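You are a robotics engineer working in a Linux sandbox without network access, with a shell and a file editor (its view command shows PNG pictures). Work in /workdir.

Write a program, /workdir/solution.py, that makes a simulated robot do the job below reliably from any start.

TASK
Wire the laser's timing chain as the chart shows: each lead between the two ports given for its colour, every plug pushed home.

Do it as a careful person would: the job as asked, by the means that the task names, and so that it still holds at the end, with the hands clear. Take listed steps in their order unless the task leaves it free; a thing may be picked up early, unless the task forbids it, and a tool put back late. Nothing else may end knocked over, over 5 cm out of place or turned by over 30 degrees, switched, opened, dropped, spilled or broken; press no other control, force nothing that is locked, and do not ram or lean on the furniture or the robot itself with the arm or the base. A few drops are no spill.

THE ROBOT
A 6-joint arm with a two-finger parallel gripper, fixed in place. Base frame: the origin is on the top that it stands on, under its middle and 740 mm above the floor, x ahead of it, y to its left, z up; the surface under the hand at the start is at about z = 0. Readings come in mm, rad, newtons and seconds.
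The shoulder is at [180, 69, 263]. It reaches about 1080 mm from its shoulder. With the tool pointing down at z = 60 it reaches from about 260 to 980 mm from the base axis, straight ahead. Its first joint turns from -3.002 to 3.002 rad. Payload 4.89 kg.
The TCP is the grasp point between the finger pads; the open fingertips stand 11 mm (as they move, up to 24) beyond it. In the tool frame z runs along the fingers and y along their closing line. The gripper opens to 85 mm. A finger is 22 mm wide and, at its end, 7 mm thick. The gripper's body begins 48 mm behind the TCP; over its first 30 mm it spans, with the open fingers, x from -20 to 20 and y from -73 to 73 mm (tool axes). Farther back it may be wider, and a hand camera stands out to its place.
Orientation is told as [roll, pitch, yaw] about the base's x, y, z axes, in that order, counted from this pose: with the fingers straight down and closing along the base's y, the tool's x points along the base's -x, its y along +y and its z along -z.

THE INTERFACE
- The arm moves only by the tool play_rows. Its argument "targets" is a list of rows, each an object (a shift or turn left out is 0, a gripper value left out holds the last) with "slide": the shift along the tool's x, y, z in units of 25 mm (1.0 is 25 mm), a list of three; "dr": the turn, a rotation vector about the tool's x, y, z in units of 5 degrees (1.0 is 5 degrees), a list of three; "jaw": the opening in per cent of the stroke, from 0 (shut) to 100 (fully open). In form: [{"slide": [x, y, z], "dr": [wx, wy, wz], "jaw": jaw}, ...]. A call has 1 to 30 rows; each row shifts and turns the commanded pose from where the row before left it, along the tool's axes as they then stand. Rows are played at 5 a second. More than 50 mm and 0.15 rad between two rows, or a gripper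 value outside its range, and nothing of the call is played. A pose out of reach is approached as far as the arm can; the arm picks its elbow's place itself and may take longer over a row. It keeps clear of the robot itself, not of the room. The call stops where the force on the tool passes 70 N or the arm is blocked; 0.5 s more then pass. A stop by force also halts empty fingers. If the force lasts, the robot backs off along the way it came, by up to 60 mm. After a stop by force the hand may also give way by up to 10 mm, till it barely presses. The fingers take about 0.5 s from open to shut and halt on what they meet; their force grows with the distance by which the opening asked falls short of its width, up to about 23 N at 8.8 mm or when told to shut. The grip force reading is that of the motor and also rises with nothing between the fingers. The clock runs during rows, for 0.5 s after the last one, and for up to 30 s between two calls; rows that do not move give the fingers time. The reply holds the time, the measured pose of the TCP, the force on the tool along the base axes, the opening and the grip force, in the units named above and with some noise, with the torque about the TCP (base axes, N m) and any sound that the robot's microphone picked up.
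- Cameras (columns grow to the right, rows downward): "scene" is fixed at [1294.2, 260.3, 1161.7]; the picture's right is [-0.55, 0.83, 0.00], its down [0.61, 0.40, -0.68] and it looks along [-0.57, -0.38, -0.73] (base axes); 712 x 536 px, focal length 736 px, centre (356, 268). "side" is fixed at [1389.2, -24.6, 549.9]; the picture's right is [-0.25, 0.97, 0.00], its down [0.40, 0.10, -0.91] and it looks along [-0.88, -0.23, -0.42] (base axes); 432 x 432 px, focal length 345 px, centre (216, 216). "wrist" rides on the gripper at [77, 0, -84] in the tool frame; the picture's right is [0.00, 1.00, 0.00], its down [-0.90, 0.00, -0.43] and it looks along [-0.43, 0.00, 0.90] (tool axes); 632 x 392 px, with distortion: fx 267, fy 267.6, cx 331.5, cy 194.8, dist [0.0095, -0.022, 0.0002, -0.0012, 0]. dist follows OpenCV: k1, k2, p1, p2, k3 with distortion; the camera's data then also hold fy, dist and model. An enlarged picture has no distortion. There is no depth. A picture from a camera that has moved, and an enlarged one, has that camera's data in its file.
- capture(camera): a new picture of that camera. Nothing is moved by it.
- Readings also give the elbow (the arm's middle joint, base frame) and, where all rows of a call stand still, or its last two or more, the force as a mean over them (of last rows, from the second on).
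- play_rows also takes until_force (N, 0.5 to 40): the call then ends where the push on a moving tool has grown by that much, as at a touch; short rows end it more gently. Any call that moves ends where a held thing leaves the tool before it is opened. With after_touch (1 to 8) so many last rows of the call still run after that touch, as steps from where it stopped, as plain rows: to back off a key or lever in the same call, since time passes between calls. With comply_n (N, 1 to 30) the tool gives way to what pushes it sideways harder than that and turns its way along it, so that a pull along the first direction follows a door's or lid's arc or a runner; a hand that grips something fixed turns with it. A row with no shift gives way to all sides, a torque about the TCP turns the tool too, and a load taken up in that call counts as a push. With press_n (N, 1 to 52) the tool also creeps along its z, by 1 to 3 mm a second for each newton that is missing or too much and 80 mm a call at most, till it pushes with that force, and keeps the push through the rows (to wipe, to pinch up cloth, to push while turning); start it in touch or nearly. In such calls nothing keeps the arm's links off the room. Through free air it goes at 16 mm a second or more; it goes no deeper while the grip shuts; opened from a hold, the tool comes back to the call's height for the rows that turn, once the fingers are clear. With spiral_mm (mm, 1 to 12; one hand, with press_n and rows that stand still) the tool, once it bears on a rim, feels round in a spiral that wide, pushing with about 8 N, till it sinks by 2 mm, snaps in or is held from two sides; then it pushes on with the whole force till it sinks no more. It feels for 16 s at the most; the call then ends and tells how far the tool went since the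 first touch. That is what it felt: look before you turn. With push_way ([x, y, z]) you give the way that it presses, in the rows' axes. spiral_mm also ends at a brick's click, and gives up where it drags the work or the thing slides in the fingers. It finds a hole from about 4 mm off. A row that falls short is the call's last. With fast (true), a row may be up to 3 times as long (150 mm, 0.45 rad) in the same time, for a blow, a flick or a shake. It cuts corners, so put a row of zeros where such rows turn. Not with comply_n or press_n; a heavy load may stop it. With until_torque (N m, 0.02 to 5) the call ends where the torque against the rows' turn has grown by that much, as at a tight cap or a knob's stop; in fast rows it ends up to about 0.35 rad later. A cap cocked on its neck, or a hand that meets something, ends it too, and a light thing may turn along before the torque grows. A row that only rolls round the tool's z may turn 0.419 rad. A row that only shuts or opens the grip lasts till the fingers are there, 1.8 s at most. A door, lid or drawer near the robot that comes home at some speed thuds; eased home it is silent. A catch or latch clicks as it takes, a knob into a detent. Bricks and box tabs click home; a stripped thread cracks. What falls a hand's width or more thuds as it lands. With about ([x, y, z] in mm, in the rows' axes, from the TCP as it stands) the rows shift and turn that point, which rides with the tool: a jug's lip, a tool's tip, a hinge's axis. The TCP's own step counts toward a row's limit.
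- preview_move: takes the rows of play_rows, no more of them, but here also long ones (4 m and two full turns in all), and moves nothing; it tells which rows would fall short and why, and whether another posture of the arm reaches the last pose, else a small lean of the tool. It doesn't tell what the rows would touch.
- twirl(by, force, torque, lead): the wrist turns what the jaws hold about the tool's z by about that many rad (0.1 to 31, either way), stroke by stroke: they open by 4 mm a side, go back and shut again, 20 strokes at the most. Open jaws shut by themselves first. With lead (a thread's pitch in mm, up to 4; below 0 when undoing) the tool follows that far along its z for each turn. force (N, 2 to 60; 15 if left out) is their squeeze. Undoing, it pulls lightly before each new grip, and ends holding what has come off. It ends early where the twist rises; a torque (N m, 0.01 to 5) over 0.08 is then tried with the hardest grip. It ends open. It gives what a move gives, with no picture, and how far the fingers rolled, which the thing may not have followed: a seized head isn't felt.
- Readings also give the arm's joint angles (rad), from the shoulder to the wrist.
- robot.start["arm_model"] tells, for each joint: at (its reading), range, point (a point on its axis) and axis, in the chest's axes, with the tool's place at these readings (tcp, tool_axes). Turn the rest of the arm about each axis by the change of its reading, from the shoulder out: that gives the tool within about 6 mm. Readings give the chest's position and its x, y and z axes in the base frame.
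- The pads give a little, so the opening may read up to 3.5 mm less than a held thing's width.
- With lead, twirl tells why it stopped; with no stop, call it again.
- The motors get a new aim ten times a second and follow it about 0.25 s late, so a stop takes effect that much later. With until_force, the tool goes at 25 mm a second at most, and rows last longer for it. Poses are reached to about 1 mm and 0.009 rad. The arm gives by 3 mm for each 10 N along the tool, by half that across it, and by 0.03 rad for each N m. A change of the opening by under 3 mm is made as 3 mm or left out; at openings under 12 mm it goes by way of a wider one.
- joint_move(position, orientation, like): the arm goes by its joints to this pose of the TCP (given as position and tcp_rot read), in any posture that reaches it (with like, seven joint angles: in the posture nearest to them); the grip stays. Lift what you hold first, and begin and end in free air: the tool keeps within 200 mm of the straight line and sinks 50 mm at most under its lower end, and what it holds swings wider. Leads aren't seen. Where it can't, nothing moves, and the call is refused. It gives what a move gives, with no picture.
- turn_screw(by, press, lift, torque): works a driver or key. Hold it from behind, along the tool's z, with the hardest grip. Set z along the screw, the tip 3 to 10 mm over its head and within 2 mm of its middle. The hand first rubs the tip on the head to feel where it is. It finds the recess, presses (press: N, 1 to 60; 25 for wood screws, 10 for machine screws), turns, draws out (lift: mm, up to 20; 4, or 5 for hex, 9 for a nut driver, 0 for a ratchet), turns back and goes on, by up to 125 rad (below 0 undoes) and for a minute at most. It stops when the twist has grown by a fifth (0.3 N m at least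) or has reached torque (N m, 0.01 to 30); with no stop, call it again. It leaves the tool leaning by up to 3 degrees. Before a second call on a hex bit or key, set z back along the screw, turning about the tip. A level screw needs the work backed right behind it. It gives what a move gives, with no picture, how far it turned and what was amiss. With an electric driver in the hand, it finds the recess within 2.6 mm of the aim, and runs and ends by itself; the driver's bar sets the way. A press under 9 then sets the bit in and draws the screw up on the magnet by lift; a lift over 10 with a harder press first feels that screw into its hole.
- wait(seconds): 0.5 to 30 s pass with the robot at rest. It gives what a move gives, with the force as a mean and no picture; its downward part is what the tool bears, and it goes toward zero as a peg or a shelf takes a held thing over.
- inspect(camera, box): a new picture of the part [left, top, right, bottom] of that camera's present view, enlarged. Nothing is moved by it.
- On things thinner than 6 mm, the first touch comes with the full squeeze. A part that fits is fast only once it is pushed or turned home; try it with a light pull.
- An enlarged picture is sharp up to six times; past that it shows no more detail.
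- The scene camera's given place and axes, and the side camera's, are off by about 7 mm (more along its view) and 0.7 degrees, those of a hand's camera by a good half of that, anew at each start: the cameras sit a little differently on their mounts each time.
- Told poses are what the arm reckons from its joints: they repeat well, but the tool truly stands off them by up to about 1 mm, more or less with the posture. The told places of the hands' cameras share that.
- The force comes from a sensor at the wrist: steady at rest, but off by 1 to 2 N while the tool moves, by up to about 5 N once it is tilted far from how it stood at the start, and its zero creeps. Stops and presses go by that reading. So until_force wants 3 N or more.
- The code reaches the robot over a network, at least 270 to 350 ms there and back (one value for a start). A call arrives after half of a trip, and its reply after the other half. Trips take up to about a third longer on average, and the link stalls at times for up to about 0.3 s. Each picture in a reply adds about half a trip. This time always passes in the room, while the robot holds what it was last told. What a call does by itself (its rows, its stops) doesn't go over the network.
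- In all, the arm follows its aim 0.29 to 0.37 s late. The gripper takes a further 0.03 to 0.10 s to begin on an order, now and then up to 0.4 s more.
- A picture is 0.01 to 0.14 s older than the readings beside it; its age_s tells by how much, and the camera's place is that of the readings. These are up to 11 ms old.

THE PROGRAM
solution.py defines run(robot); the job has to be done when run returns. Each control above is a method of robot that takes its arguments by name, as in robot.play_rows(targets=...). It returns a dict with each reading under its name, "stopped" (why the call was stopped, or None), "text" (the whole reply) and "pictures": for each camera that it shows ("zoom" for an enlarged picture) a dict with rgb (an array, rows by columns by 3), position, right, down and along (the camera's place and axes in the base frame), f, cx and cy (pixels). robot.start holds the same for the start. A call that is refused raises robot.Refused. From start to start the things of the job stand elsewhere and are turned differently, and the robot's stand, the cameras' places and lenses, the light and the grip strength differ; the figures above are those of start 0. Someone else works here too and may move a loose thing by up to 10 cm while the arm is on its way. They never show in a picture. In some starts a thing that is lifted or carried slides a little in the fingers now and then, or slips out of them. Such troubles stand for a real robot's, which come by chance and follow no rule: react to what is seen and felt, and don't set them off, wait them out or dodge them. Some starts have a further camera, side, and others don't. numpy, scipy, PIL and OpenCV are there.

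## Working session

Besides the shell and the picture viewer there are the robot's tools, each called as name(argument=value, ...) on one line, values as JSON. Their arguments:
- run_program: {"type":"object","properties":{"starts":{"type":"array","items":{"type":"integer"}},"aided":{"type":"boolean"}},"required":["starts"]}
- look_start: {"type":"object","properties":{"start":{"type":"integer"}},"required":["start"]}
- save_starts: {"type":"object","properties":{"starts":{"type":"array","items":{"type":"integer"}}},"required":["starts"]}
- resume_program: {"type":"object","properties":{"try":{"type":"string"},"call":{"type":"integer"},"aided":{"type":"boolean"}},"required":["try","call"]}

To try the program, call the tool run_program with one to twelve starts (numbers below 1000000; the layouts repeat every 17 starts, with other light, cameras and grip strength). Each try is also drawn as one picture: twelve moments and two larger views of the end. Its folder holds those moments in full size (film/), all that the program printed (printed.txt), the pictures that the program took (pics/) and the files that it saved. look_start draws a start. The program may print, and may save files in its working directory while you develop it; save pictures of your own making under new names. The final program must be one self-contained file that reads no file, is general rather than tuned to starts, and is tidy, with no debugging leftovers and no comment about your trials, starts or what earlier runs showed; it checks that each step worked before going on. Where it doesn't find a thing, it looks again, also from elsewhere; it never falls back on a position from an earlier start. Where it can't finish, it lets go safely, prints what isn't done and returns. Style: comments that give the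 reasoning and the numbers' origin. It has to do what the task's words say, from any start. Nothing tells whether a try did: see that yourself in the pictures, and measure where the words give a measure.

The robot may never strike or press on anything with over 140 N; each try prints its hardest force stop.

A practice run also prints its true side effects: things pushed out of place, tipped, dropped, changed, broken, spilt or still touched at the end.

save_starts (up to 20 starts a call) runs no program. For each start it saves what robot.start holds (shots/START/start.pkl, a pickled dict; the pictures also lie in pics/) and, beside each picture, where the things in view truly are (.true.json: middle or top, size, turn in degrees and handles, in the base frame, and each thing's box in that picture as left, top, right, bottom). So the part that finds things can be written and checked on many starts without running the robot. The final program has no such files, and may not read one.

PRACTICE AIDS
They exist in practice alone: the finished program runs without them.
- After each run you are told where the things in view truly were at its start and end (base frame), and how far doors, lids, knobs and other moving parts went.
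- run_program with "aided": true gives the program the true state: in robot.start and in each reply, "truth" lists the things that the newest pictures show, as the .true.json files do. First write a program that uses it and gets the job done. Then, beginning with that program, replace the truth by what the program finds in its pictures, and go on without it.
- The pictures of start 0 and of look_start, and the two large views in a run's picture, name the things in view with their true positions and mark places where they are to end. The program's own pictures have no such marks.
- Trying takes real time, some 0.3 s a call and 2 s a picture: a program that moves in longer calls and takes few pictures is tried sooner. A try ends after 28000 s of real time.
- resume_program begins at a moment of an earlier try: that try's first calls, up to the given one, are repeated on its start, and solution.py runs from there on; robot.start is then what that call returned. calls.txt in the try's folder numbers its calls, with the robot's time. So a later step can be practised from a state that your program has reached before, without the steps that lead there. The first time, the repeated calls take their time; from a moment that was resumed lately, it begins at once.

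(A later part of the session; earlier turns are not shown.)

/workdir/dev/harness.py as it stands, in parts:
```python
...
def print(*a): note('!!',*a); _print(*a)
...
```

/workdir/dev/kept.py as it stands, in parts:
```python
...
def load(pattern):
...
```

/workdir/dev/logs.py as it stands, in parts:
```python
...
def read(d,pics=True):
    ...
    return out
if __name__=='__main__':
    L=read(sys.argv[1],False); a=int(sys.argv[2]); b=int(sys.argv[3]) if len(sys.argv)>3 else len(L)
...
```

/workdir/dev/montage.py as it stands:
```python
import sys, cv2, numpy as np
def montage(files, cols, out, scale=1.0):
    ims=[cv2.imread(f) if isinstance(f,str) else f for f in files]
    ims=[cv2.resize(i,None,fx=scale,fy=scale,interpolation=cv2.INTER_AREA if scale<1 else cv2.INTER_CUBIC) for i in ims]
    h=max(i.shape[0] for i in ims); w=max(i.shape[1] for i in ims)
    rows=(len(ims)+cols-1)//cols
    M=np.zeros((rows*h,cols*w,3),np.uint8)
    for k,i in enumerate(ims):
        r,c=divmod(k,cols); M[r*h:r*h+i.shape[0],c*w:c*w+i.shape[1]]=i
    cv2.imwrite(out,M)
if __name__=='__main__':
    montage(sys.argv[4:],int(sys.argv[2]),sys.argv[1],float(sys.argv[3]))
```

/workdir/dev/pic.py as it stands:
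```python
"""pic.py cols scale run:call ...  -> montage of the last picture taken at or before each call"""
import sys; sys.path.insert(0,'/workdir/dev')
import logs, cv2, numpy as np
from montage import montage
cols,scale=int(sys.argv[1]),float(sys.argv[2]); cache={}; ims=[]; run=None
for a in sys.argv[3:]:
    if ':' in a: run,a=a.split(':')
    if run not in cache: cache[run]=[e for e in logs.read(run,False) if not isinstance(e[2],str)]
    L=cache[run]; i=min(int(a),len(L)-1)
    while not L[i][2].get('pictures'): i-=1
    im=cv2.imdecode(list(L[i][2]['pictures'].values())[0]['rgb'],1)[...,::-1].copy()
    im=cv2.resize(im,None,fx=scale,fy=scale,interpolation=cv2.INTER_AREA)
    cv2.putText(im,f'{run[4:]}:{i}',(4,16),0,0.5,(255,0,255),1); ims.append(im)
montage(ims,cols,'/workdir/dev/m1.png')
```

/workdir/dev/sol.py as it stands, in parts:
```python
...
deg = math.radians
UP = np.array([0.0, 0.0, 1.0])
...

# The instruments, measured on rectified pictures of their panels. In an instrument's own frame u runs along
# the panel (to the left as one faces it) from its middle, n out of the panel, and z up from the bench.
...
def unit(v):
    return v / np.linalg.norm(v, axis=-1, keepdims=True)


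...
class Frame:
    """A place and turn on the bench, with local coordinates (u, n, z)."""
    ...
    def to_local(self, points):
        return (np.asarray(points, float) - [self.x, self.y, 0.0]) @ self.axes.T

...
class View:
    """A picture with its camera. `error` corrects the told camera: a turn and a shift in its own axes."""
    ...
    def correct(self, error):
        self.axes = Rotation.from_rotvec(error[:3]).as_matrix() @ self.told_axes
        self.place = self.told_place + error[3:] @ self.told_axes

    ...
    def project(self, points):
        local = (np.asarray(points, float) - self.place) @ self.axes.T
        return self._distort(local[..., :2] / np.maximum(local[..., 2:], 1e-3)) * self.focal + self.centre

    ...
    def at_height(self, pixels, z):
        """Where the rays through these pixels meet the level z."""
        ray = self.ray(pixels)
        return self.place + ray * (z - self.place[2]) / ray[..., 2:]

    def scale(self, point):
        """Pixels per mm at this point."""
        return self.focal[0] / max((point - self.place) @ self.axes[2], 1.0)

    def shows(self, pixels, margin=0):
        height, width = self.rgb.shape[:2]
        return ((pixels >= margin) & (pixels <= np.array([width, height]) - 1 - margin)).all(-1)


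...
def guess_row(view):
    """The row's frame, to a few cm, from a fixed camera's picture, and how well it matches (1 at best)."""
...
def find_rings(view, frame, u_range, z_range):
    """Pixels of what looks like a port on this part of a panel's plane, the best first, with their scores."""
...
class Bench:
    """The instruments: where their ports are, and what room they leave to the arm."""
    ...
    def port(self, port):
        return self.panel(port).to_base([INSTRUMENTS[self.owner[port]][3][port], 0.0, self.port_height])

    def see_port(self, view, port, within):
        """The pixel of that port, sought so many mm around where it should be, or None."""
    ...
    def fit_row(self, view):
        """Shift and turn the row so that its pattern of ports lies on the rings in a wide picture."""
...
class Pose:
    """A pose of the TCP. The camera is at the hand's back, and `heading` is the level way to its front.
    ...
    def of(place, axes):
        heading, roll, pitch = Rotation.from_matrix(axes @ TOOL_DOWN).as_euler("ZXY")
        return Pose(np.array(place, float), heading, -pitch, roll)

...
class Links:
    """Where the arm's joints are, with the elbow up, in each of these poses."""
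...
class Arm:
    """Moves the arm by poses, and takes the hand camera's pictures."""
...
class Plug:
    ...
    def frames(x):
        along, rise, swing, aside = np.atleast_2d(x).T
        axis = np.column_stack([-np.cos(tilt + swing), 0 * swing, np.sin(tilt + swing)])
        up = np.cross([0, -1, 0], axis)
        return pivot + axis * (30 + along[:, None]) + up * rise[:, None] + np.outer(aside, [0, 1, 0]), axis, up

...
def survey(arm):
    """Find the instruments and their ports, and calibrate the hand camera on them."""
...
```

View /workdir/dev/m1.png

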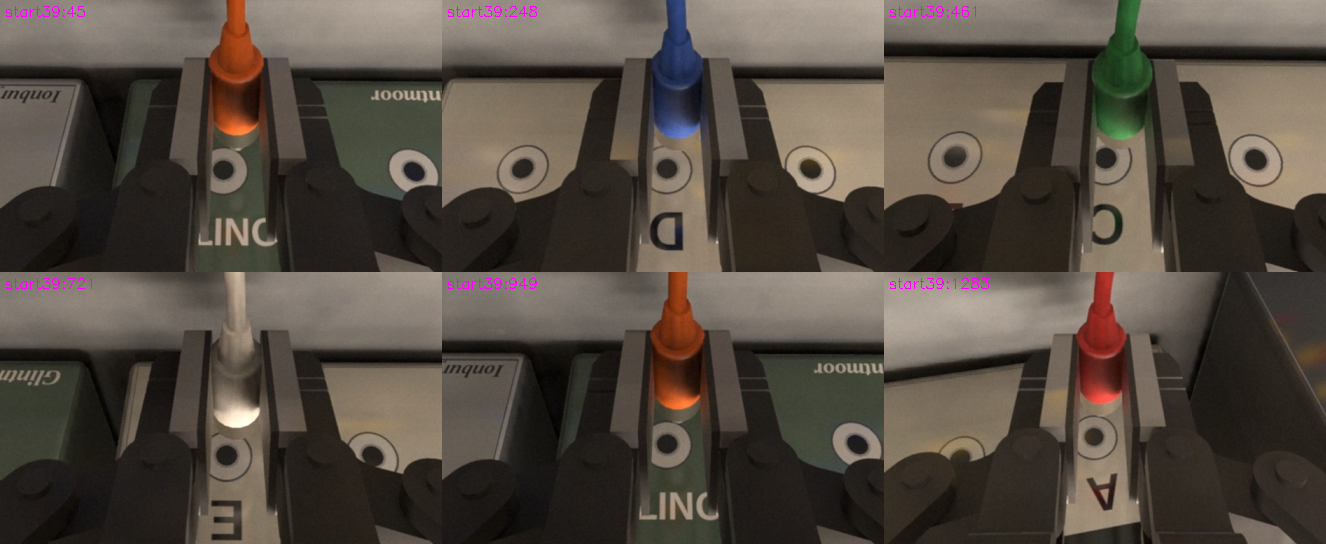

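```bash
cd /workdir/dev; cat logs.py kept.py; cat > t28.py <<'EOF'
"""replay the survey of logged runs offline (same code -> same calls)"""
import sys, sol, logs, cv2, numpy as np, math
from sol import *
np.set_printoptions(precision=1,suppress=True,linewidth=220)
sol.note=lambda *a: print(*a); sol.keep=lambda *a: None
class Replay:
    class Refused(Exception): pass
    def __init__(s,run):
        s.L=logs.read(run,False)[:90]; s.i=0; s.start=s.dec(s.L[0][2])
    def dec(s,rep):
        rep=dict(rep); rep['pictures']={k:dict(v,rgb=cv2.imdecode(v['rgb'],1)) for k,v in rep.get('pictures',{}).items()}; return rep
    def __getattr__(s,name):
        def call(**kw):
            s.i+=1; n,k,rep=s.L[s.i]; assert n==name,(s.i,n,name); return s.dec(rep)
        return call
if __name__=='__main__':
  for run in sys.argv[1:]:
    R=Replay(run); arm=Arm(R); adj=Bench.adjust
    def a(self,S):
        e,m=adj(self,S); print(run,R.i,len(S),np.degrees(e[:3]).round(2),e[3:],round(self.port_height,1),'rms %.2f'%np.sqrt((m**2).mean()),[f'{p}:{x:.1f}' for (_,p,_),x in zip(S,m) if x>0.8]); a.S=S; return e,m
    Bench.adjust=a
    try: b=survey(arm)
    except Exception as e: print(repr(e))
    Bench.adjust=adj
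    vs=list({id(v):v for v,_,_ in a.S}.values()); print([[p for v,p,_ in a.S if v is w] for w in vs]); print({k:(round(f.x,1),round(f.y,1),round(math.degrees(f.turn),1)) for k,f in arm.bench.frames.items()})
EOF
python3 t28.py 035_start39 035_start55 035_start22
```

```text
import pickle, cv2, numpy as np, sys
def read(d,pics=True):
    out=[]
    with open(f'/workdir/runs/{d}/log.pkl','rb') as f:
        while True:
            try: n,kw,rep=pickle.load(f)
            except Exception: break
            if pics and isinstance(rep,dict):
                for p in rep['pictures'].values(): p['rgb']=cv2.imdecode(p['rgb'],1)
            out.append((n,kw,rep))
    return out
if __name__=='__main__':
    L=read(sys.argv[1],False); a=int(sys.argv[2]); b=int(sys.argv[3]) if len(sys.argv)>3 else len(L)
    for i,(n,kw,rep) in list(enumerate(L))[a:b]:
        if isinstance(rep,str): print(i,n,'REFUSED',rep); continue
        if n=='preview_move': print(i,'preview',len(kw['targets']),rep['text'][:260]); continue
        if 'position' in rep: print(i,n,len(kw.get('targets',[])),{k:v for k,v in kw.items() if k!='targets'},'t',rep['clock'],rep['position'],rep['tcp_rot'],'F',rep['ft_force'],'w',rep['grip_width'],(rep['stopped'] or '')[:60],{k:v for k,v in rep.items() if k not in ('position','tcp_rot','ft_force','ft_torque','grip_width','gripper_force','clock','joint angles','elbow','chest position','chest axes','text','pictures','stopped','truth','mean force','arm_model') and 'joints allow' not in k})
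        else: print(i,n,kw)
import sys; sys.path.insert(0,'/workdir/dev')
from sol import *
import pickle, glob
np.set_printoptions(precision=2,suppress=True,linewidth=200)
def load(pattern):
    out=[]
    for d in sorted(glob.glob('/workdir/runs/'+pattern)):
        with open(d+'/kept.pkl','rb') as f:
            while True:
                try: tag,call,cast,p,v,frames,ph=pickle.load(f)
                except Exception: break
                w=View.__new__(View); w.__dict__.update(v); w.rgb=cv2.imdecode(v['rgb'],1); w.pose=Pose(**v['pose'])
                b=Bench(Frame(0,0,0)); b.frames={k:Frame(**x) for k,x in frames.items()}; b.port_height=ph
                out.append(dict(run=d.split('/')[-1],tag=tag,call=call,cast=cast,plug=Plug(**p),view=w,bench=b))
    return out
035_start39 16 14 [-0.   0.3  0.1] [ 1.5  0.6 -1.1] 39.3 rms 0.22 []
035_start39 18 19 [0.3 0.3 0.6] [ 2.4 -2.2 -0.2] 37.4 rms 0.26 []
035_start39 20 23 [0.3 0.3 0.5] [ 2.4 -2.2 -0.2] 37.4 rms 0.25 []
035_start39 22 25 [0.3 0.3 0.5] [ 2.7 -2.4 -0.1] 37.3 rms 0.25 []
035_start39 24 28 [0.4 0.4 0.5] [ 2.9 -2.7 -0. ] 37.3 rms 0.24 []
035_start39 26 31 [0.5 0.2 0.5] [ 2.5 -3.7  0.5] 36.5 rms 0.34 []
035_start39 26 31 [0.5 0.2 0.5] [ 2.5 -3.7  0.5] 36.5 rms 0.34 []
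[['LAMP', 'Q-SWITCH'], ['LAMP', 'Q-SWITCH'], ['A', 'B', 'C', 'D', 'E'], ['A', 'B', 'C', 'D', 'E'], ['A', 'B', 'C', 'D', 'E'], ['D', 'E', 'GATE', 'MONITOR'], ['GATE', 'MONITOR'], ['CH 1', 'CH 2', 'TRIG'], ['CH 1', 'CH 2', 'TRIG']]
{'laser driver': (np.float64(791.4), np.float64(-361.3), 0.3), 'delay generator': (np.float64(548.7), np.float64(-404.2), 0.3), 'gate unit': (np.float64(343.9), np.float64(-405.1), 0.2), 'oscilloscope': (np.float64(154.3), np.float64(-405.4), 0.1)}
035_start55 26 12 [-0.3 -0.1 -0.1] [-3.4 -3.2  9.5] 40.0 rms 0.06 []
035_start55 28 16 [-0.2 -0.2 -0.1] [-3.2 -3.7  9.7] 39.6 rms 0.11 []
035_start55 30 20 [-0.2 -0.2 -0.1] [-3.2 -3.6  9.5] 39.6 rms 0.11 []
035_start55 32 22 [-0.2 -0.2 -0.1] [-3.2 -3.6  9.5] 39.6 rms 0.11 []
035_start55 34 24 [-0.  -0.1 -0.1] [-3.1 -4.6  9.5] 39.5 rms 0.88 ['TRIG:4.2']
035_start55 36 26 [-0.  -0.1 -0.1] [-2.9 -4.5  9.3] 39.5 rms 1.78 ['TRIG:4.0', 'CH 1:1.0', 'TRIG:8.0']
035_start55 36 26 [-0.  -0.1 -0.1] [-2.9 -4.5  9.3] 39.5 rms 1.78 ['TRIG:4.0', 'CH 1:1.0', 'TRIG:8.0']
035_start55 39 28 [-0.1 -0.  -0.1] [-2.6 -4.3  9.1] 39.6 rms 2.18 ['CH 1:1.2', 'TRIG:3.7', 'CH 1:1.3', 'TRIG:7.6', 'CH 1:1.3', 'TRIG:7.4']
035_start55 42 30 [-0.2 -0.  -0.1] [-2.7 -3.8  8.9] 39.6 rms 2.62 ['CH 1:1.8', 'TRIG:4.7', 'CH 1:1.9', 'TRIG:7.6', 'CH 1:1.8', 'TRIG:7.3', 'CH 1:2.0', 'TRIG:7.6']
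035_start55 45 32 [-0.   0.1 -0.1] [-2.2 -4.4  8.8] 39.5 rms 2.70 ['CH 1:1.6', 'TRIG:4.0', 'CH 1:1.7', 'TRIG:7.5', 'CH 1:1.7', 'TRIG:7.2', 'CH 1:1.8', 'TRIG:7.5', 'CH 1:1.7', 'TRIG:6.0']
Unfinished("the ports ['CH 1', 'CH 2', 'TRIG'] were not seen well")
[['LAMP', 'Q-SWITCH'], ['LAMP', 'Q-SWITCH'], ['B', 'C', 'D', 'E'], ['B', 'C', 'D', 'E'], ['B', 'C', 'D', 'E'], ['D', 'E', 'GATE', 'MONITOR'], ['GATE', 'MONITOR'], ['CH 1', 'TRIG'], ['CH 1', 'TRIG'], ['CH 1', 'TRIG'], ['CH 1', 'TRIG'], ['CH 1', 'TRIG']]
{'laser driver': (np.float64(339.7), np.float64(-771.2), -45.1), 'delay generator': (np.float64(201.5), np.float64(-633.3), -45.2), 'gate unit': (np.float64(24.7), np.float64(-456.1), -45.3), 'oscilloscope': (np.float64(-38.0), np.float64(-394.6), -44.5)}
035_start22 17 14 [-0.1  0.  -0.1] [-1.4 -3.1  1.6] 39.9 rms 0.07 []
035_start22 19 19 [-0.1 -0.1 -0.1] [-1.3 -3.5  2. ] 39.5 rms 0.13 []
035_start22 21 23 [-0.1 -0.2  0.1] [-2.  -3.5  1.9] 39.5 rms 0.14 []
035_start22 23 25 [-0.1 -0.3  0.1] [-2.2 -3.5  2. ] 39.5 rms 0.14 []
035_start22 25 28 [-0.1 -0.3  0.1] [-2.2 -3.4  2. ] 39.5 rms 0.14 []
035_start22 27 31 [-0.1 -0.3  0.2] [-2.5 -3.4  2. ] 39.5 rms 0.15 []
035_start22 27 31 [-0.1 -0.3  0.2] [-2.5 -3.4  2. ] 39.5 rms 0.15 []
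[['LAMP', 'Q-SWITCH'], ['LAMP', 'Q-SWITCH'], ['A', 'B', 'C', 'D', 'E'], ['A', 'B', 'C', 'D', 'E'], ['A', 'B', 'C', 'D', 'E'], ['D', 'E', 'GATE', 'MONITOR'], ['GATE', 'MONITOR'], ['CH 1', 'CH 2', 'TRIG'], ['CH 1', 'CH 2', 'TRIG']]
{'laser driver': (np.float64(787.2), np.float64(-362.2), -0.2), 'delay generator': (np.float64(543.9), np.float64(-405.2), 0.0), 'gate unit': (np.float64(338.6), np.float64(-405.4), -0.1), 'oscilloscope': (np.float64(149.0), np.float64(-405.0), -0.0)}
```

```bash
cd /workdir/dev; python3 logs.py 035_start55 0 19 | cut -c1-170; python3 - <<'EOF'
import logs
L=logs.read('035_start55',False); print([i for i,(n,k,r) in enumerate(L) if n in('inspect','capture')])
EOF
python3 pic.py 2 1 035_start55:4 7 10 13
```

```text
0 start 0 {} t 0.0 [197.2, -414.6, 373.4] [0.0, 0.0, 0.0] F [0.0, 0.0, 0.0] w 85.2  {}
1 play_rows 18 {} t 5.4 [227.2, -454.8, 202.5] [0.002, -0.466, -2.395] F [-0.1, 0.3, 0.3] w 85.2  {}
2 inspect {'camera': 'wrist', 'box': [138, 77, 522, 315]}
3 preview 8 would fall short: row 8 (row 8: the arm would meet the robot's body; short by 5.0 mm and 0.0 rad; no clear posture reaches the last pose from here; it does wi
4 preview 8 would fall short: row 8 (row 8: the arm would meet the robot's body; short by 5.0 mm and 0.0 rad; no clear posture reaches the last pose from here; it does wi
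5 play_rows 6 {} t 9.1 [36.5, -319.0, 186.6] [0.0, -0.391, -2.791] F [0.4, 0.4, 0.6] w 85.2  {}
6 inspect {'camera': 'wrist', 'box': [215, 105, 452, 252]}
7 play_rows 4 {} t 11.6 [133.6, -423.9, 184.1] [-0.007, -0.342, -2.356] F [-0.1, 0.2, 0.1] w 85.2  {}
8 inspect {'camera': 'wrist', 'box': [202, 106, 465, 269]}
9 play_rows 4 {} t 14.1 [170.5, -453.6, 186.0] [0.0, -0.393, -2.791] F [0.0, 0.5, 0.2] w 85.2  {}
10 inspect {'camera': 'wrist', 'box': [214, 104, 452, 251]}
11 play_rows 3 {} t 16.4 [203.5, -491.9, 190.7] [0.003, -0.463, -3.137] F [-0.3, 0.2, 0.6] w 85.2  {}
12 inspect {'camera': 'wrist', 'box': [230, 103, 453, 241]}
13 play_rows 5 {} t 19.1 [150.9, -442.4, 240.6] [0.009, -0.164, -2.615] F [0.0, -0.3, -0.1] w 85.2  {}
14 inspect {'camera': 'wrist', 'box': [222, 120, 431, 250]}
15 play_rows 10 {} t 22.8 [456.9, -743.6, 180.8] [-0.01, -0.337, -2.349] F [-0.1, 0.5, -0.6] w 85.2  {}
16 inspect {'camera': 'wrist', 'box': [202, 109, 466, 273]}
17 play_rows 3 {} t 25.1 [473.6, -763.7, 240.6] [0.0, -0.166, -2.618] F [0.1, 0.0, -0.2] w 85.2  {}
18 inspect {'camera': 'wrist', 'box': [224, 120, 433, 249]}
[2, 6, 8, 10, 12, 14, 16, 18, 20, 22, 24, 26, 28, 30, 32, 34, 36, 39, 42, 45]
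```

View /workdir/dev/m1.png

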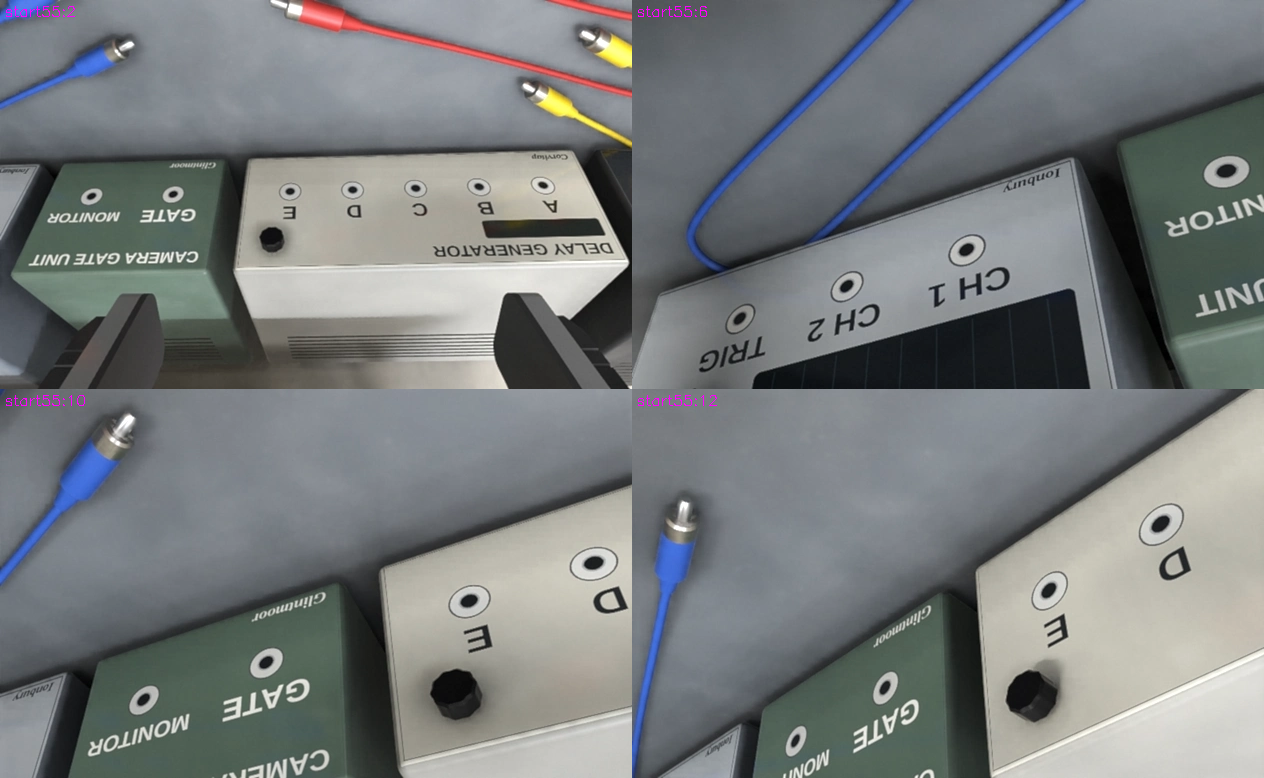

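```bash
cd /workdir/dev; cat > t29.py <<'EOF'
from t28 import *
R=Replay('035_start55'); 
gs=[guess_row(View(p)) for n,p in R.start['pictures'].items() if n!='wrist']; print(gs)
row=max(gs,key=lambda g:g[1])[0]; b=Bench(row); v=View(R.dec(R.L[2][2])['pictures']['zoom'])
rings=find_rings(v,row,(-520,200),(-20,100)); T=Frame(170,-601,deg(-45))
for p,s in rings[:20]: print(p.round(),round(s,2),T.to_local(v.at_height(p,40)))
print(b.fit_row(v),b.row,T.to_local([b.row.x,b.row.y,0]))
EOF
python3 t29.py; cat > t30.py <<'EOF'
from t28 import *
for run in sys.argv[1:]:
    R=Replay(run); arm=Arm(R); adj=Bench.adjust
    def a(self,S): a.S=S; return adj(self,S)
    Bench.adjust=a; b=survey(arm); Bench.adjust=adj
    for w in list({id(v):v for v,_,_ in a.S}.values()):
        print(' '.join(str((v.project(b.port(p))-px)/v.scale(b.port(p))) for v,p,px in a.S if v is w))
    for i,(n,k,r) in enumerate(R.L[:R.i+1]):
        if n=='inspect': p=r['pictures']['zoom']; print(i,k['box'],{k:v for k,v in p.items() if k in('f','fy','cx','cy','age_s')},end='; ')
    print({k:v for k,v in R.start['pictures']['wrist'].items() if k!='rgb'})
EOF
python3 t30.py 035_start39 035_start22
```

```text
[(Frame(x=np.float64(167.92009357883865), y=np.float64(-617.743686707646), turn=np.float64(-0.8272860654453119)), np.float32(0.8706484)), (Frame(x=np.float64(159.50279327930997), y=np.float64(-598.5054825487945), turn=np.float64(-0.8438666933392586)), np.float32(0.7848563))]
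[479. 186.] 0.98 [52.8 -7.  40. ]
[352. 190.] 0.98 [-41.3  -7.3  40. ]
[543. 185.] 0.98 [100.   -7.2  40. ]
[415. 188.] 0.98 [ 5.8 -6.8 40. ]
[290. 191.] 0.98 [-88.3  -7.3  40. ]
[173. 194.] 0.98 [-177.8   -7.4   40. ]
[ 91. 196.] 0.96 [-240.6   -7.4   40. ]
True Frame(x=np.float64(203.42944932647802), y=np.float64(-643.8887878692154), turn=-0.7824639780639732) [54.  -6.7  0. ]
[-0.  -0.1] [-0.3 -0. ]
[0.1 0.3] [-0.   0.3]
[-0.1 -0.1] [-0.1 -0.1] [-0.1  0. ] [-0.   0.1] [0.  0.2]
[-0.2 -0. ] [-0.2 -0.1] [-0.2 -0.2] [-0.  -0.1] [ 0.1 -0.1]
[ 0.6 -0.3] [ 0.1 -0.1] [-0.1  0. ] [-0.1  0.1] [-0.1  0.1]
[0.2 0.2] [-0.   0.1] [ 0.1 -0. ] [ 0.2 -0.1]
[-0.1  0.1] [-0.2  0.2]
[0.5 0.2] [0.3 0.4] [0.4 0.6]
[-0.3 -0.5] [-0.1 -0.6] [-0.1 -0.7]
2 [137, 76, 521, 314] {'f': 435.3, 'cx': 319.2, 'cy': 194.4, 'age_s': 0.041}; 4 [216, 106, 454, 253] {'f': 708.8, 'cx': 306.0, 'cy': 235.3, 'age_s': 0.023}; 6 [201, 105, 463, 268] {'f': 639.1, 'cx': 314.1, 'cy': 214.5, 'age_s': 0.018}; 8 [201, 108, 461, 269] {'f': 647.2, 'cx': 316.5, 'cy': 209.9, 'age_s': 0.035}; 10 [255, 141, 409, 237] {'f': 1085.7, 'cx': 313.7, 'cy': 218.3, 'age_s': 0.035}; 12 [244, 137, 412, 241] {'f': 1002.7, 'cx': 328.7, 'cy': 216.5, 'age_s': 0.018}; 14 [195, 108, 429, 253] {'f': 718.7, 'cx': 367.8, 'cy': 233.1, 'age_s': 0.02}; 16 [201, 114, 465, 278] {'f': 634.9, 'cx': 311.6, 'cy': 191.9, 'age_s': 0.019}; 18 [238, 102, 472, 247] {'f': 718.1, 'cx': 251.9, 'cy': 249.3, 'age_s': 0.03}; 20 [157, 91, 493, 299] {'f': 499.9, 'cx': 327.4, 'cy': 194.3, 'age_s': 0.038}; 22 [255, 141, 413, 239] {'f': 1063.1, 'cx': 305.6, 'cy': 213.8, 'age_s': 0.019}; 24 [258, 134, 424, 237] {'f': 1012.1, 'cx': 279.7, 'cy': 229.9, 'age_s': 0.029}; 26 [234, 137, 420, 252] {'f': 906.1, 'cx': 330.8, 'cy': 195.6, 'age_s': 0.02}; {'position': array([ 309.2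, -461.6,  424.3]), 'right': array([0., 1., 0.]), 'down': array([ 0.9, -0. ,  0.4]), 'along': array([ 0.4,  0. , -0.9]), 'f': 267.0, 'cx': 331.5, 'cy': 194.8, 'fy': 267.6, 'dist': array([ 0., -0.,  0., -0.,  0.]), 'model': 'radial', 'age_s': 0.03}
[-0.1  0. ] [-0.  0.]
[0.1 0.1] [0. 0.]
[0.  0.2] [0.1 0.2] [0.  0.1] [0.1 0.1] [0.1 0. ]
[-0.1 -0.1] [-0.1 -0. ] [-0.2 -0.1] [-0.3  0. ] [-0.3 -0.1]
[-0.1  0.1] [ 0. -0.] [0.1 0.1] [0.1 0. ] [0.1 0. ]
[ 0.2 -0. ] [ 0.1 -0. ] [-0.1  0.1] [-0.  0.]
[-0.1 -0.1] [ 0.1 -0.2]
[0.1 0. ] [ 0.2 -0.1] [ 0.1 -0.1]
[-0.2 -0.1] [-0.1 -0.1] [-0.1 -0.1]
2 [137, 78, 522, 316] {'f': 435.3, 'cx': 318.4, 'cy': 191.1, 'age_s': 0.033}; 5 [200, 108, 460, 269] {'f': 647.2, 'cx': 318.9, 'cy': 209.9, 'age_s': 0.036}; 7 [201, 106, 464, 269] {'f': 639.1, 'cx': 312.9, 'cy': 212.2, 'age_s': 0.05}; 9 [202, 107, 463, 269] {'f': 642.9, 'cx': 312.9, 'cy': 211.1, 'age_s': 0.032}; 11 [254, 142, 409, 238] {'f': 1085.7, 'cx': 315.7, 'cy': 213.9, 'age_s': 0.027}; 13 [244, 137, 411, 240] {'f': 1011.1, 'cx': 330.7, 'cy': 218.5, 'age_s': 0.027}; 15 [194, 107, 429, 253] {'f': 714.0, 'cx': 368.7, 'cy': 234.1, 'age_s': 0.03}; 17 [201, 114, 465, 278] {'f': 634.9, 'cx': 311.6, 'cy': 191.9, 'age_s': 0.054}; 19 [237, 106, 473, 253] {'f': 708.8, 'cx': 252.9, 'cy': 235.3, 'age_s': 0.028}; 21 [156, 94, 498, 306] {'f': 490.0, 'cx': 323.5, 'cy': 185.1, 'age_s': 0.045}; 23 [245, 182, 434, 299] {'f': 891.2, 'cx': 288.6, 'cy': 42.4, 'age_s': 0.052}; 25 [257, 138, 425, 242] {'f': 1001.5, 'cx': 279.8, 'cy': 212.6, 'age_s': 0.036}; 27 [239, 139, 426, 255] {'f': 898.6, 'cx': 312.1, 'cy': 187.1, 'age_s': 0.034}; {'position': array([555.5,  48.2, 455.6]), 'right': array([0., 1., 0.]), 'down': array([ 0.9, -0. ,  0.4]), 'along': array([ 0.4,  0. , -0.9]), 'f': 267.0, 'cx': 331.5, 'cy': 194.8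, 'fy': 267.6, 'dist': array([ 0., -0.,  0., -0.,  0.]), 'model': 'radial', 'age_s': 0.037}
```

```bash
cd /workdir/dev; cat > t31.py <<'EOF'
"""collect survey sightings of all logged runs"""
from kept import *
import logs, os, sol
out={}
for d in sorted(glob.glob('/workdir/runs/0[23]*')):
    run=d.split('/')[-1]
    if not os.path.exists(d+'/kept.pkl') or not os.path.getsize(d+'/kept.pkl'): continue
    try:
        with open(d+'/kept.pkl','rb') as f: tag,call,cast,p,v,frames,ph=pickle.load(f)
    except Exception: continue
    if tag!='down': continue
    b=Bench(Frame(0,0,0)); b.frames={k:Frame(**x) for k,x in frames.items()}; b.port_height=ph
    err=np.concatenate([Rotation.from_matrix(v['axes']@v['told_axes'].T).as_rotvec(),v['told_axes']@(v['place']-v['told_place'])])
    L=[e for e in logs.read(run,False)[:70] if not isinstance(e[2],str)][:call-1]; S=[]; last=None
    for n,k,r in L:
        if 'position' in r and n!='preview_move': last=r
        if n in('inspect','capture'):
            pic=list(r['pictures'].values())[0]; view=View(dict(pic,rgb=cv2.imdecode(pic['rgb'],1)),err)
            got=[(port,b.see_port(view,port,6)) for port in b.owner if view.shows(view.project(b.port(port)),12)]
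            view.rgb=view.rgb[:0]; view.joints=last['joint angles']
            S.append((vars(view),[(p,px) for p,px in got if px is not None]))
    out[run]=dict(err=err,frames=frames,ph=ph,S=S)
    print(run,int(run.split('start')[1])%17,np.degrees(err[:3]),err[3:].round(1),round(ph,1),len(S),sum(len(s[1]) for s in S),np.array([frames['delay generator']['x'],frames['delay generator']['y']]).round(1))
pickle.dump(out,open('t31.pkl','wb'))
EOF
python3 t31.py | sort -k2,2n | awk '!s[substr($1,5)]++'
```

```text
022_start0 0 [ 0.18 -0.03 -0.04] [-1.6 -1.4  2. ] 39.7 13 47 [ 544.1 -455.6]
028_start340 0 [ 0.15 -0.35 -0.39] [-2.4  1.2  2.2] 39.2 13 47 [ 543.9 -454.9]
021_start1 1 [ 0.22 -0.06 -0.31] [1.4 1.8 3.3] 39.5 13 47 [ 545.1 -403.8]
028_start341 1 [0.1  0.   0.15] [-0.9  2.7 -4.9] 39.4 13 47 [ 545.  -404.6]
022_start2 2 [-0.14 -0.07 -0.03] [  2.2  -2.6 -17.7] 39.7 15 55 [ 495.5 -355.5]
027_start172 2 [ 0.41  0.19 -0.27] [ 0.1  0.1 -7. ] 39.4 13 47 [ 494.7 -354.5]
029_start359 2 [-0.3   0.14 -0.14] [-0.1  5.2 -2.3] 39.5 13 47 [ 493.7 -354.8]
035_start53 2 [-0.16 -0.18 -0.22] [1.7 1.9 0.7] 39.3 13 47 [ 495.4 -354.4]
035_start70 2 [ 0.49 -0.47  0.04] [0.4 2.2 0.6] 39.5 13 47 [ 495.3 -354.7]
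021_start3 3 [ 0.15 -0.23 -0.05] [2.8 4.7 9.4] 39.2 13 46 [ 544.6 -454.6]
027_start173 3 [ 0.28  0.11 -0.01] [-2.2 -0.5 -2.7] 39.9 13 46 [ 543.9 -455.3]
023_start4 4 [-0.21  0.19 -0.02] [1.2 3.1 9.4] 39.4 13 47 [ 169.8 -601.1]
027_start174 4 [ 0.15 -0.09  0.  ] [ 3.3  2.2 -3. ] 39.1 13 47 [ 172.1 -600.3]
029_start361 4 [-0.11 -0.    0.51] [-1.6 -0.2 -2.1] 37.7 13 47 [ 171.7 -600.9]
030_start378 4 [ 0.13 -0.17 -0.3 ] [ 0.7 -0.4  3.7] 39.1 13 47 [ 170.8 -600.2]
030_start395 4 [ 0.34 -0.41  0.07] [-4.2  0.3 -1. ] 39.5 13 47 [ 171.  -600.3]
030_start412 4 [-0.01 -0.3   0.14] [0.4 1.8 7.6] 39.9 13 47 [ 169.3 -600.8]
035_start1007 4 [-0.14 -0.02 -0.08] [-0.2 -0.6  1. ] 39.2 13 47 [ 170.1 -600.5]
035_start72 4 [-0.28 -0.04  0.04] [ 2.1  2.  -0.9] 39.7 13 47 [ 170.2 -600.6]
021_start5 5 [0.19 0.15 0.2 ] [ 0.2  0.3 -0.4] 39.4 13 47 [ 544.9 -405.1]
028_start345 5 [ 0.07 -0.37 -0.06] [ 1.3 -2.3  8.7] 39.5 13 47 [ 544.3 -404.7]
035_start1008 5 [-0.23 -0.22 -0.13] [4.9 2.2 1.5] 39.5 13 47 [ 546.3 -404.9]
035_start22 5 [-0.16 -0.34  0.16] [-2.4 -3.4  2. ] 39.5 13 47 [ 543.9 -405.2]
035_start39 5 [0.45 0.19 0.51] [ 2.4 -3.7  0.5] 36.5 13 47 [ 548.7 -404.2]
021_start6 6 [0.28 0.09 0.06] [-2.6 -0.2 -0. ] 39.4 13 47 [ 544.8 -405.3]
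027_start176 6 [-0.06  0.12  0.05] [ 0.3 -0.5 -0. ] 39.8 13 47 [ 545.1 -405.4]
029_start363 6 [ 0.14 -0.48  0.01] [-4.1 -1.2 -2. ] 38.9 13 47 [ 544.8 -403.9]
024_start7 7 [ 0.   -0.26  0.35] [ 2.9  0.2 -3.2] 39.1 13 46 [ 545.4 -304.2]
034_start24 7 [ 0.42 -0.47  0.12] [ 1.7  2.  -4.7] 39.2 13 46 [ 544.7 -304.8]
034_start41 7 [-0.3   0.31  0.04] [-3.1  2.2  4.3] 39.3 13 46 [ 545.3 -304.6]
035_start58 7 [ 0.32 -0.21  0.28] [0.6 2.5 4.1] 39.5 13 46 [ 544.2 -304.3]
035_start75 7 [ 0.02 -0.49 -0.01] [ 0.6  1.3 -1. ] 39.6 13 46 [ 544.6 -305.4]
021_start8 8 [-0.06 -0.07  0.28] [ 1.2  1.5 -3. ] 39.0 13 47 [ 545.9 -403.8]
027_start178 8 [ 0.07  0.08 -0.21] [ 2.6  0.6 -0.8] 39.6 13 47 [ 544.8 -404.9]
021_start9 9 [ 0.15  0.19 -0.12] [-3.7  1.1 -2.3] 39.1 13 47 [ 544.5 -454. ]
028_start349 9 [-0.02  0.12  0.06] [ 1.  -3.5  3.3] 39.3 13 47 [ 544.9 -454.8]
021_start10 10 [ 0.18 -0.24  0.05] [ 6.6 -0.9 -6.3] 39.2 13 47 [ 545.1 -453.8]
027_start180 10 [ 0.06  0.   -0.07] [-2.5 -1.2 -6.8] 39.6 13 47 [ 545.8 -455.2]
021_start11 11 [ 0.42  0.65 -0.21] [-0.4 -0.8 -4.4] 39.4 13 46 [ 494.9 -454.5]
027_start181 11 [ 0.14  0.29 -0.04] [-4.1  4.   1.4] 38.8 13 47 [ 495.4 -454.3]
029_start368 11 [ 0.22  0.36 -0.14] [4.  3.2 3.4] 39.4 13 46 [ 495.5 -454.2]
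025_start12 12 [-0.18  0.1   0.32] [ 5.2 -0.  -1.4] 39.4 13 46 [ 545.7 -455. ]
028_start352 12 [-0.11  0.19 -0.29] [ 1.3 -2.1  0.1] 39.3 13 46 [ 545.3 -454.2]
025_start13 13 [-0.16 -0.29  0.17] [ 2.8  0.1 -5.4] 39.5 13 47 [ 544.7 -404.3]
028_start353 13 [ 0.04 -0.16  0.02] [0.2 2.7 0.7] 39.3 13 47 [ 544.8 -406.1]
029_start370 13 [-0.1  -0.06  0.1 ] [-1.3 -1.9 -8.5] 39.6 13 47 [ 543.8 -404.7]
025_start14 14 [ 0.11 -0.29 -0.1 ] [ 0.6 -1.4 -0.3] 39.4 13 47 [ 545.3 -455.4]
028_start354 14 [ 0.3   0.43 -0.14] [-3.4 -0.4  5. ] 39.8 13 48 [ 543.4 -454.5]
025_start15 15 [ 0.38 -0.15 -0.23] [-0.7 -1.7 -0.3] 39.2 13 47 [ 544.5 -405.6]
027_start185 15 [0.43 0.08 0.35] [-0.8 -0.6 -7.3] 39.4 13 47 [ 544.5 -405. ]
025_start16 16 [ 0.11 -0.38  0.47] [ 2.7 -0.2  6.5] 39.2 13 47 [ 545.3 -404.7]
028_start356 16 [ 0.2  -0.03  0.14] [-0.8  2.2 -1.3] 38.9 13 47 [ 545.5 -404.9]
```

```bash
cd /workdir/dev; cat > t32.py <<'EOF'
from kept import *
D=pickle.load(open('t31.pkl','rb')); seen=set()
def setup(d):
    b=Bench(Frame(0,0,0)); b.frames={k:Frame(**x) for k,x in d['frames'].items()}; V=[]
    for v,s in d['S']:
        w=View.__new__(View); w.__dict__.update(v); V.append((w,s))
    return b,V
def fit(d,extra,first=4,pose=None,hs=0.5):
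    b,V=setup(d); V=V[first:]; names=list(b.frames)
    x0=np.concatenate([np.zeros(6),[39.4]]+[[f.x,f.y,f.turn] for f in b.frames.values()]+[np.zeros(2),np.zeros(3*len(V))])
    sp=np.concatenate([[deg(.4)]*3,[4,4,10],[hs]]+[[20,20,.1]]*4+[[0.02 if 'f' in extra else 1e-7,0.02 if 'a' in extra else 1e-7],np.full(3*len(V),pose or 1e-5)])
    f0=[w.focal.copy() for w,_ in V]
    def m(x):
        b.port_height=x[6]; b.frames={n:Frame(*x[7+3*i:10+3*i]) for i,n in enumerate(names)}; out=[]
        for i,(w,s) in enumerate(V):
            w.correct(x[:6]); w.focal=f0[i]*(1+x[19])*[1,1+x[20]]; w.place=w.place+x[21+3*i:24+3*i]
            for p,px in s: P=b.port(p); out.append((w.project(P)-px)/w.scale(P))
        return np.array(out)
    r=least_squares(lambda x:np.append(m(x).ravel()/(0.1 if pose else 0.3),(x-x0)/sp),x0,x_scale=sp)
    x=r.x; return x,np.sqrt((m(x)**2).sum(1).mean()),x[21:].reshape(-1,3)
if __name__=='__main__':
  for run in ['035_start39','029_start361','035_start22','027_start181','034_start41']:
    for extra,first,pose,hs in (('',4,None,.5),('',0,None,.5),('f',0,None,.5),('fa',0,None,.5),('',0,0.4,.3),('',0,0.4,.05)):
        x,r,sh=fit(D[run],extra,first,pose,hs); print(run,extra,first,pose,np.degrees(x[:3]),x[3:7].round(1),x[10:12].round(1),(x[19:21]*100).round(2),'rms %.2f'%r,'%.2f'%np.sqrt((sh**2).mean()))
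EOF
python3 t32.py
```

```text
035_start39  4 None [0.46 0.23 0.5 ] [ 2.7 -3.1  0.  37.3] [ 548.8 -404.3] [0. 0.] rms 0.38 0.00
035_start39  0 None [ 0.64 -0.06  0.42] [ 1.3 -3.9  0.1 37.2] [ 548.8 -404.3] [0. 0.] rms 0.37 0.00
035_start39 f 0 None [ 0.64 -0.07  0.42] [ 1.3 -3.8 -1.2 37.3] [ 548.8 -404.3] [0.51 0.  ] rms 0.37 0.00
035_start39 fa 0 None [ 0.68 -0.07  0.42] [ 1.3 -4.  -1.4 37.3] [ 548.8 -404.3] [0.56 0.59] rms 0.36 0.00
035_start39  0 0.4 [ 0.44 -0.    0.42] [ 0.7 -1.2 -1.2 39.2] [ 547.9 -404.5] [0. 0.] rms 0.06 0.37
035_start39  0 0.4 [ 0.44 -0.    0.42] [ 0.7 -1.  -1.3 39.4] [ 547.9 -404.5] [0. 0.] rms 0.06 0.38
029_start361  4 None [-0.12  0.03  0.5 ] [-1.4  0.2 -2.3 38.1] [ 171.7 -601. ] [ 0. -0.] rms 0.24 0.00
029_start361  0 None [ 0.02 -0.15  0.46] [-2.2 -0.5 -2.3 38.1] [ 171.7 -601. ] [0. 0.] rms 0.23 0.00
029_start361 f 0 None [ 0.02 -0.15  0.46] [-2.2 -0.5 -2.3 38.1] [ 171.7 -601. ] [0.01 0.  ] rms 0.23 0.00
029_start361 fa 0 None [ 0.04 -0.15  0.46] [-2.2 -0.5 -2.4 38.1] [ 171.7 -601. ] [0.02 0.28] rms 0.22 0.00
029_start361  0 0.4 [-0.01 -0.07  0.41] [-2.1  0.6 -2.9 39.2] [ 171.3 -600.9] [0. 0.] rms 0.04 0.19
029_start361  0 0.4 [-0.01 -0.07  0.41] [-2.1  0.7 -3.  39.4] [ 171.3 -601. ] [0. 0.] rms 0.04 0.20
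035_start22  4 None [-0.15 -0.35  0.18] [-2.5 -3.6  2.1 39.2] [ 543.9 -405.1] [-0.  0.] rms 0.15 0.00
035_start22  0 None [-0.02 -0.38  0.12] [-2.7 -4.2  2.2 39.2] [ 543.8 -405.1] [-0.  0.] rms 0.16 0.00
035_start22 f 0 None [-0.02 -0.38  0.12] [-2.7 -4.2  2.6 39.2] [ 543.8 -405.1] [-0.14  0.  ] rms 0.16 0.00
035_start22 fa 0 None [-0.01 -0.38  0.12] [-2.7 -4.2  2.3 39.2] [ 543.9 -405.1] [-0.07  0.37] rms 0.15 0.00
035_start22  0 0.4 [-0.09 -0.27  0.09] [-2.  -3.7  2.2 39.4] [ 544.  -405.3] [-0.  0.] rms 0.04 0.14
035_start22  0 0.4 [-0.09 -0.27  0.09] [-2.  -3.7  2.2 39.4] [ 544.  -405.3] [-0.  0.] rms 0.04 0.14
027_start181  4 None [ 0.14  0.3  -0.05] [-4.1  3.9  1.5 38.7] [ 495.3 -454.3] [ 0. -0.] rms 0.14 0.00
027_start181  0 None [ 0.04  0.23 -0.04] [-4.3  4.4  1.4 38.7] [ 495.4 -454.3] [ 0. -0.] rms 0.16 0.00
027_start181 f 0 None [ 0.04  0.23 -0.04] [-4.4  4.5  1.1 38.7] [ 495.4 -454.3] [ 0.11 -0.  ] rms 0.16 0.00
027_start181 fa 0 None [ 0.02  0.23 -0.04] [-4.4  4.5  1.3 38.7] [ 495.3 -454.3] [ 0.06 -0.26] rms 0.15 0.00
027_start181  0 0.4 [ 0.13  0.27 -0.05] [-4.   4.5  1.2 39.3] [ 495.5 -454.4] [ 0. -0.] rms 0.04 0.11
027_start181  0 0.4 [ 0.13  0.27 -0.05] [-4.   4.6  1.1 39.4] [ 495.5 -454.4] [ 0. -0.] rms 0.04 0.12
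034_start41  4 None [-0.29  0.29  0.04] [-3.2  1.9  4.4 39. ] [ 545.3 -304.6] [0. 0.] rms 0.13 0.00
034_start41  0 None [-0.3   0.33  0.09] [-3.   2.   4.5 39.1] [ 545.4 -304.6] [0. 0.] rms 0.15 0.00
034_start41 f 0 None [-0.3   0.34  0.09] [-3.   2.   4.1 39.1] [ 545.4 -304.6] [0.15 0.  ] rms 0.15 0.00
034_start41 fa 0 None [-0.3   0.34  0.09] [-3.   2.   4.  39.1] [ 545.4 -304.6] [0.16 0.15] rms 0.15 0.00
034_start41  0 0.4 [-0.36  0.39  0.13] [-2.5  2.5  4.3 39.4] [ 545.6 -304.6] [0. 0.] rms 0.04 0.12
034_start41  0 0.4 [-0.36  0.39  0.13] [-2.5  2.5  4.2 39.4] [ 545.6 -304.6] [0. 0.] rms 0.04 0.12
```

```bash
cd /workdir/dev; cat > t33.py <<'EOF'
from t32 import *
import logs
class R: start=logs.read('035_start39')[0][2]
arm=Arm(R)
def joints(w):
    axes=w.told_axes.T@arm.camera_axes; pose=Pose.of(w.told_place-axes@arm.camera_place,axes); k=Links(arm,[pose])
    side=k.side[0]; return [(arm.pivot,UP),(k.shoulder[0],side),(k.elbow[0],side),(k.fourth[0],side),(k.fifth[0],unit(k.wrist[0]-k.fifth[0])),(k.wrist[0],k.axes[0][:,2])],pose
def fit2(d,js,first=0,pose=1e-5,hs=0.5,glob=0):
    b,V=setup(d); V=V[first:]; names=list(b.frames); J=[joints(w)[0] for w,_ in V]
    x0=np.concatenate([np.zeros(6),[40]]+[[f.x,f.y,f.turn] for f in b.frames.values()]+[np.zeros(6),np.zeros(3*len(V))])
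    sp=np.concatenate([[deg(.4)]*3,[4,4,10],[hs]]+[[20,20,.1]]*4+[np.radians(js)+1e-9,np.full(3*len(V),pose)])
    def m(x):
        b.port_height=x[6]; b.frames={n:Frame(*x[7+3*i:10+3*i]) for i,n in enumerate(names)}; out=[]
        for i,(w,s) in enumerate(V):
            w.correct(x[:6]); rot=sum(a*dq for (p,a),dq in zip(J[i],x[19:25])); sh=sum(np.cross(a*dq,w.place-p) for (p,a),dq in zip(J[i],x[19:25]))
            w.place=w.place+sh+x[25+3*i:28+3*i]; w.axes=w.axes@Rotation.from_rotvec(rot).as_matrix().T
            for p,px in s: P=b.port(p); out.append((w.project(P)-px)/w.scale(P))
        return np.array(out)
    r=least_squares(lambda x:np.append(m(x).ravel()/0.1,(x-x0)/sp),x0,x_scale=sp)
    x=r.x; return x,np.sqrt((m(x)**2).sum(1).mean())
if __name__=='__main__':
  for run in ['035_start39','029_start361','035_start22','027_start181','034_start41']:
    for js in ([0,.1,.1,.1,.1,0],[0,.5,.5,.5,.5,0]):
        x,r=fit2(D[run],js); print(run,np.degrees(x[:3]),x[3:7].round(1),x[10:12].round(1),np.degrees(x[19:25]),'rms %.2f'%r)
EOF
python3 t33.py
```

```text
035_start39 [ 0.27 -0.2   0.09] [-1.2 -1.5 -0.4 38.4] [ 544.9 -406.4] [ 0.    0.02 -0.06  0.12 -0.38 -0.  ] rms 0.12
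035_start39 [ 0.26 -0.21  0.07] [-1.3 -1.3 -0.4 38.5] [ 544.8 -406.5] [ 0.    0.03 -0.07  0.13 -0.4  -0.  ] rms 0.12
029_start361 [ 0.02 -0.18  0.42] [-2.7 -1.1 -1.8 38. ] [ 171.1 -601. ] [-0.   -0.04 -0.09  0.14 -0.05 -0.  ] rms 0.13
029_start361 [ 0.02 -0.19  0.41] [-2.8 -1.1 -1.8 38. ] [ 171.1 -600.9] [-0.   -0.03 -0.1   0.16 -0.05 -0.  ] rms 0.13
035_start22 [ 0.01 -0.38  0.14] [-2.7 -4.5  2.4 39.3] [ 544.1 -405.3] [-0.   -0.01 -0.06  0.07  0.01 -0.  ] rms 0.14
035_start22 [ 0.01 -0.38  0.14] [-2.7 -4.5  2.4 39.3] [ 544.1 -405.3] [-0.   -0.01 -0.07  0.08  0.01 -0.  ] rms 0.14
027_start181 [ 0.03  0.17 -0.13] [-5.1  4.4  1.4 38.3] [ 494.4 -454. ] [ 0.    0.02  0.01  0.05 -0.03  0.  ] rms 0.13
027_start181 [ 0.03  0.17 -0.14] [-5.1  4.4  1.4 38.3] [ 494.4 -454. ] [ 0.    0.02  0.01  0.06 -0.03  0.  ] rms 0.13
034_start41 [-0.37  0.41  0.14] [-2.6  2.5  4.5 39.3] [ 545.3 -305.2] [ 0.   -0.02  0.07 -0.14 -0.06  0.  ] rms 0.12
034_start41 [-0.37  0.42  0.15] [-2.5  2.6  4.5 39.4] [ 545.3 -305.2] [ 0.   -0.02  0.09 -0.16 -0.07  0.  ] rms 0.12
```

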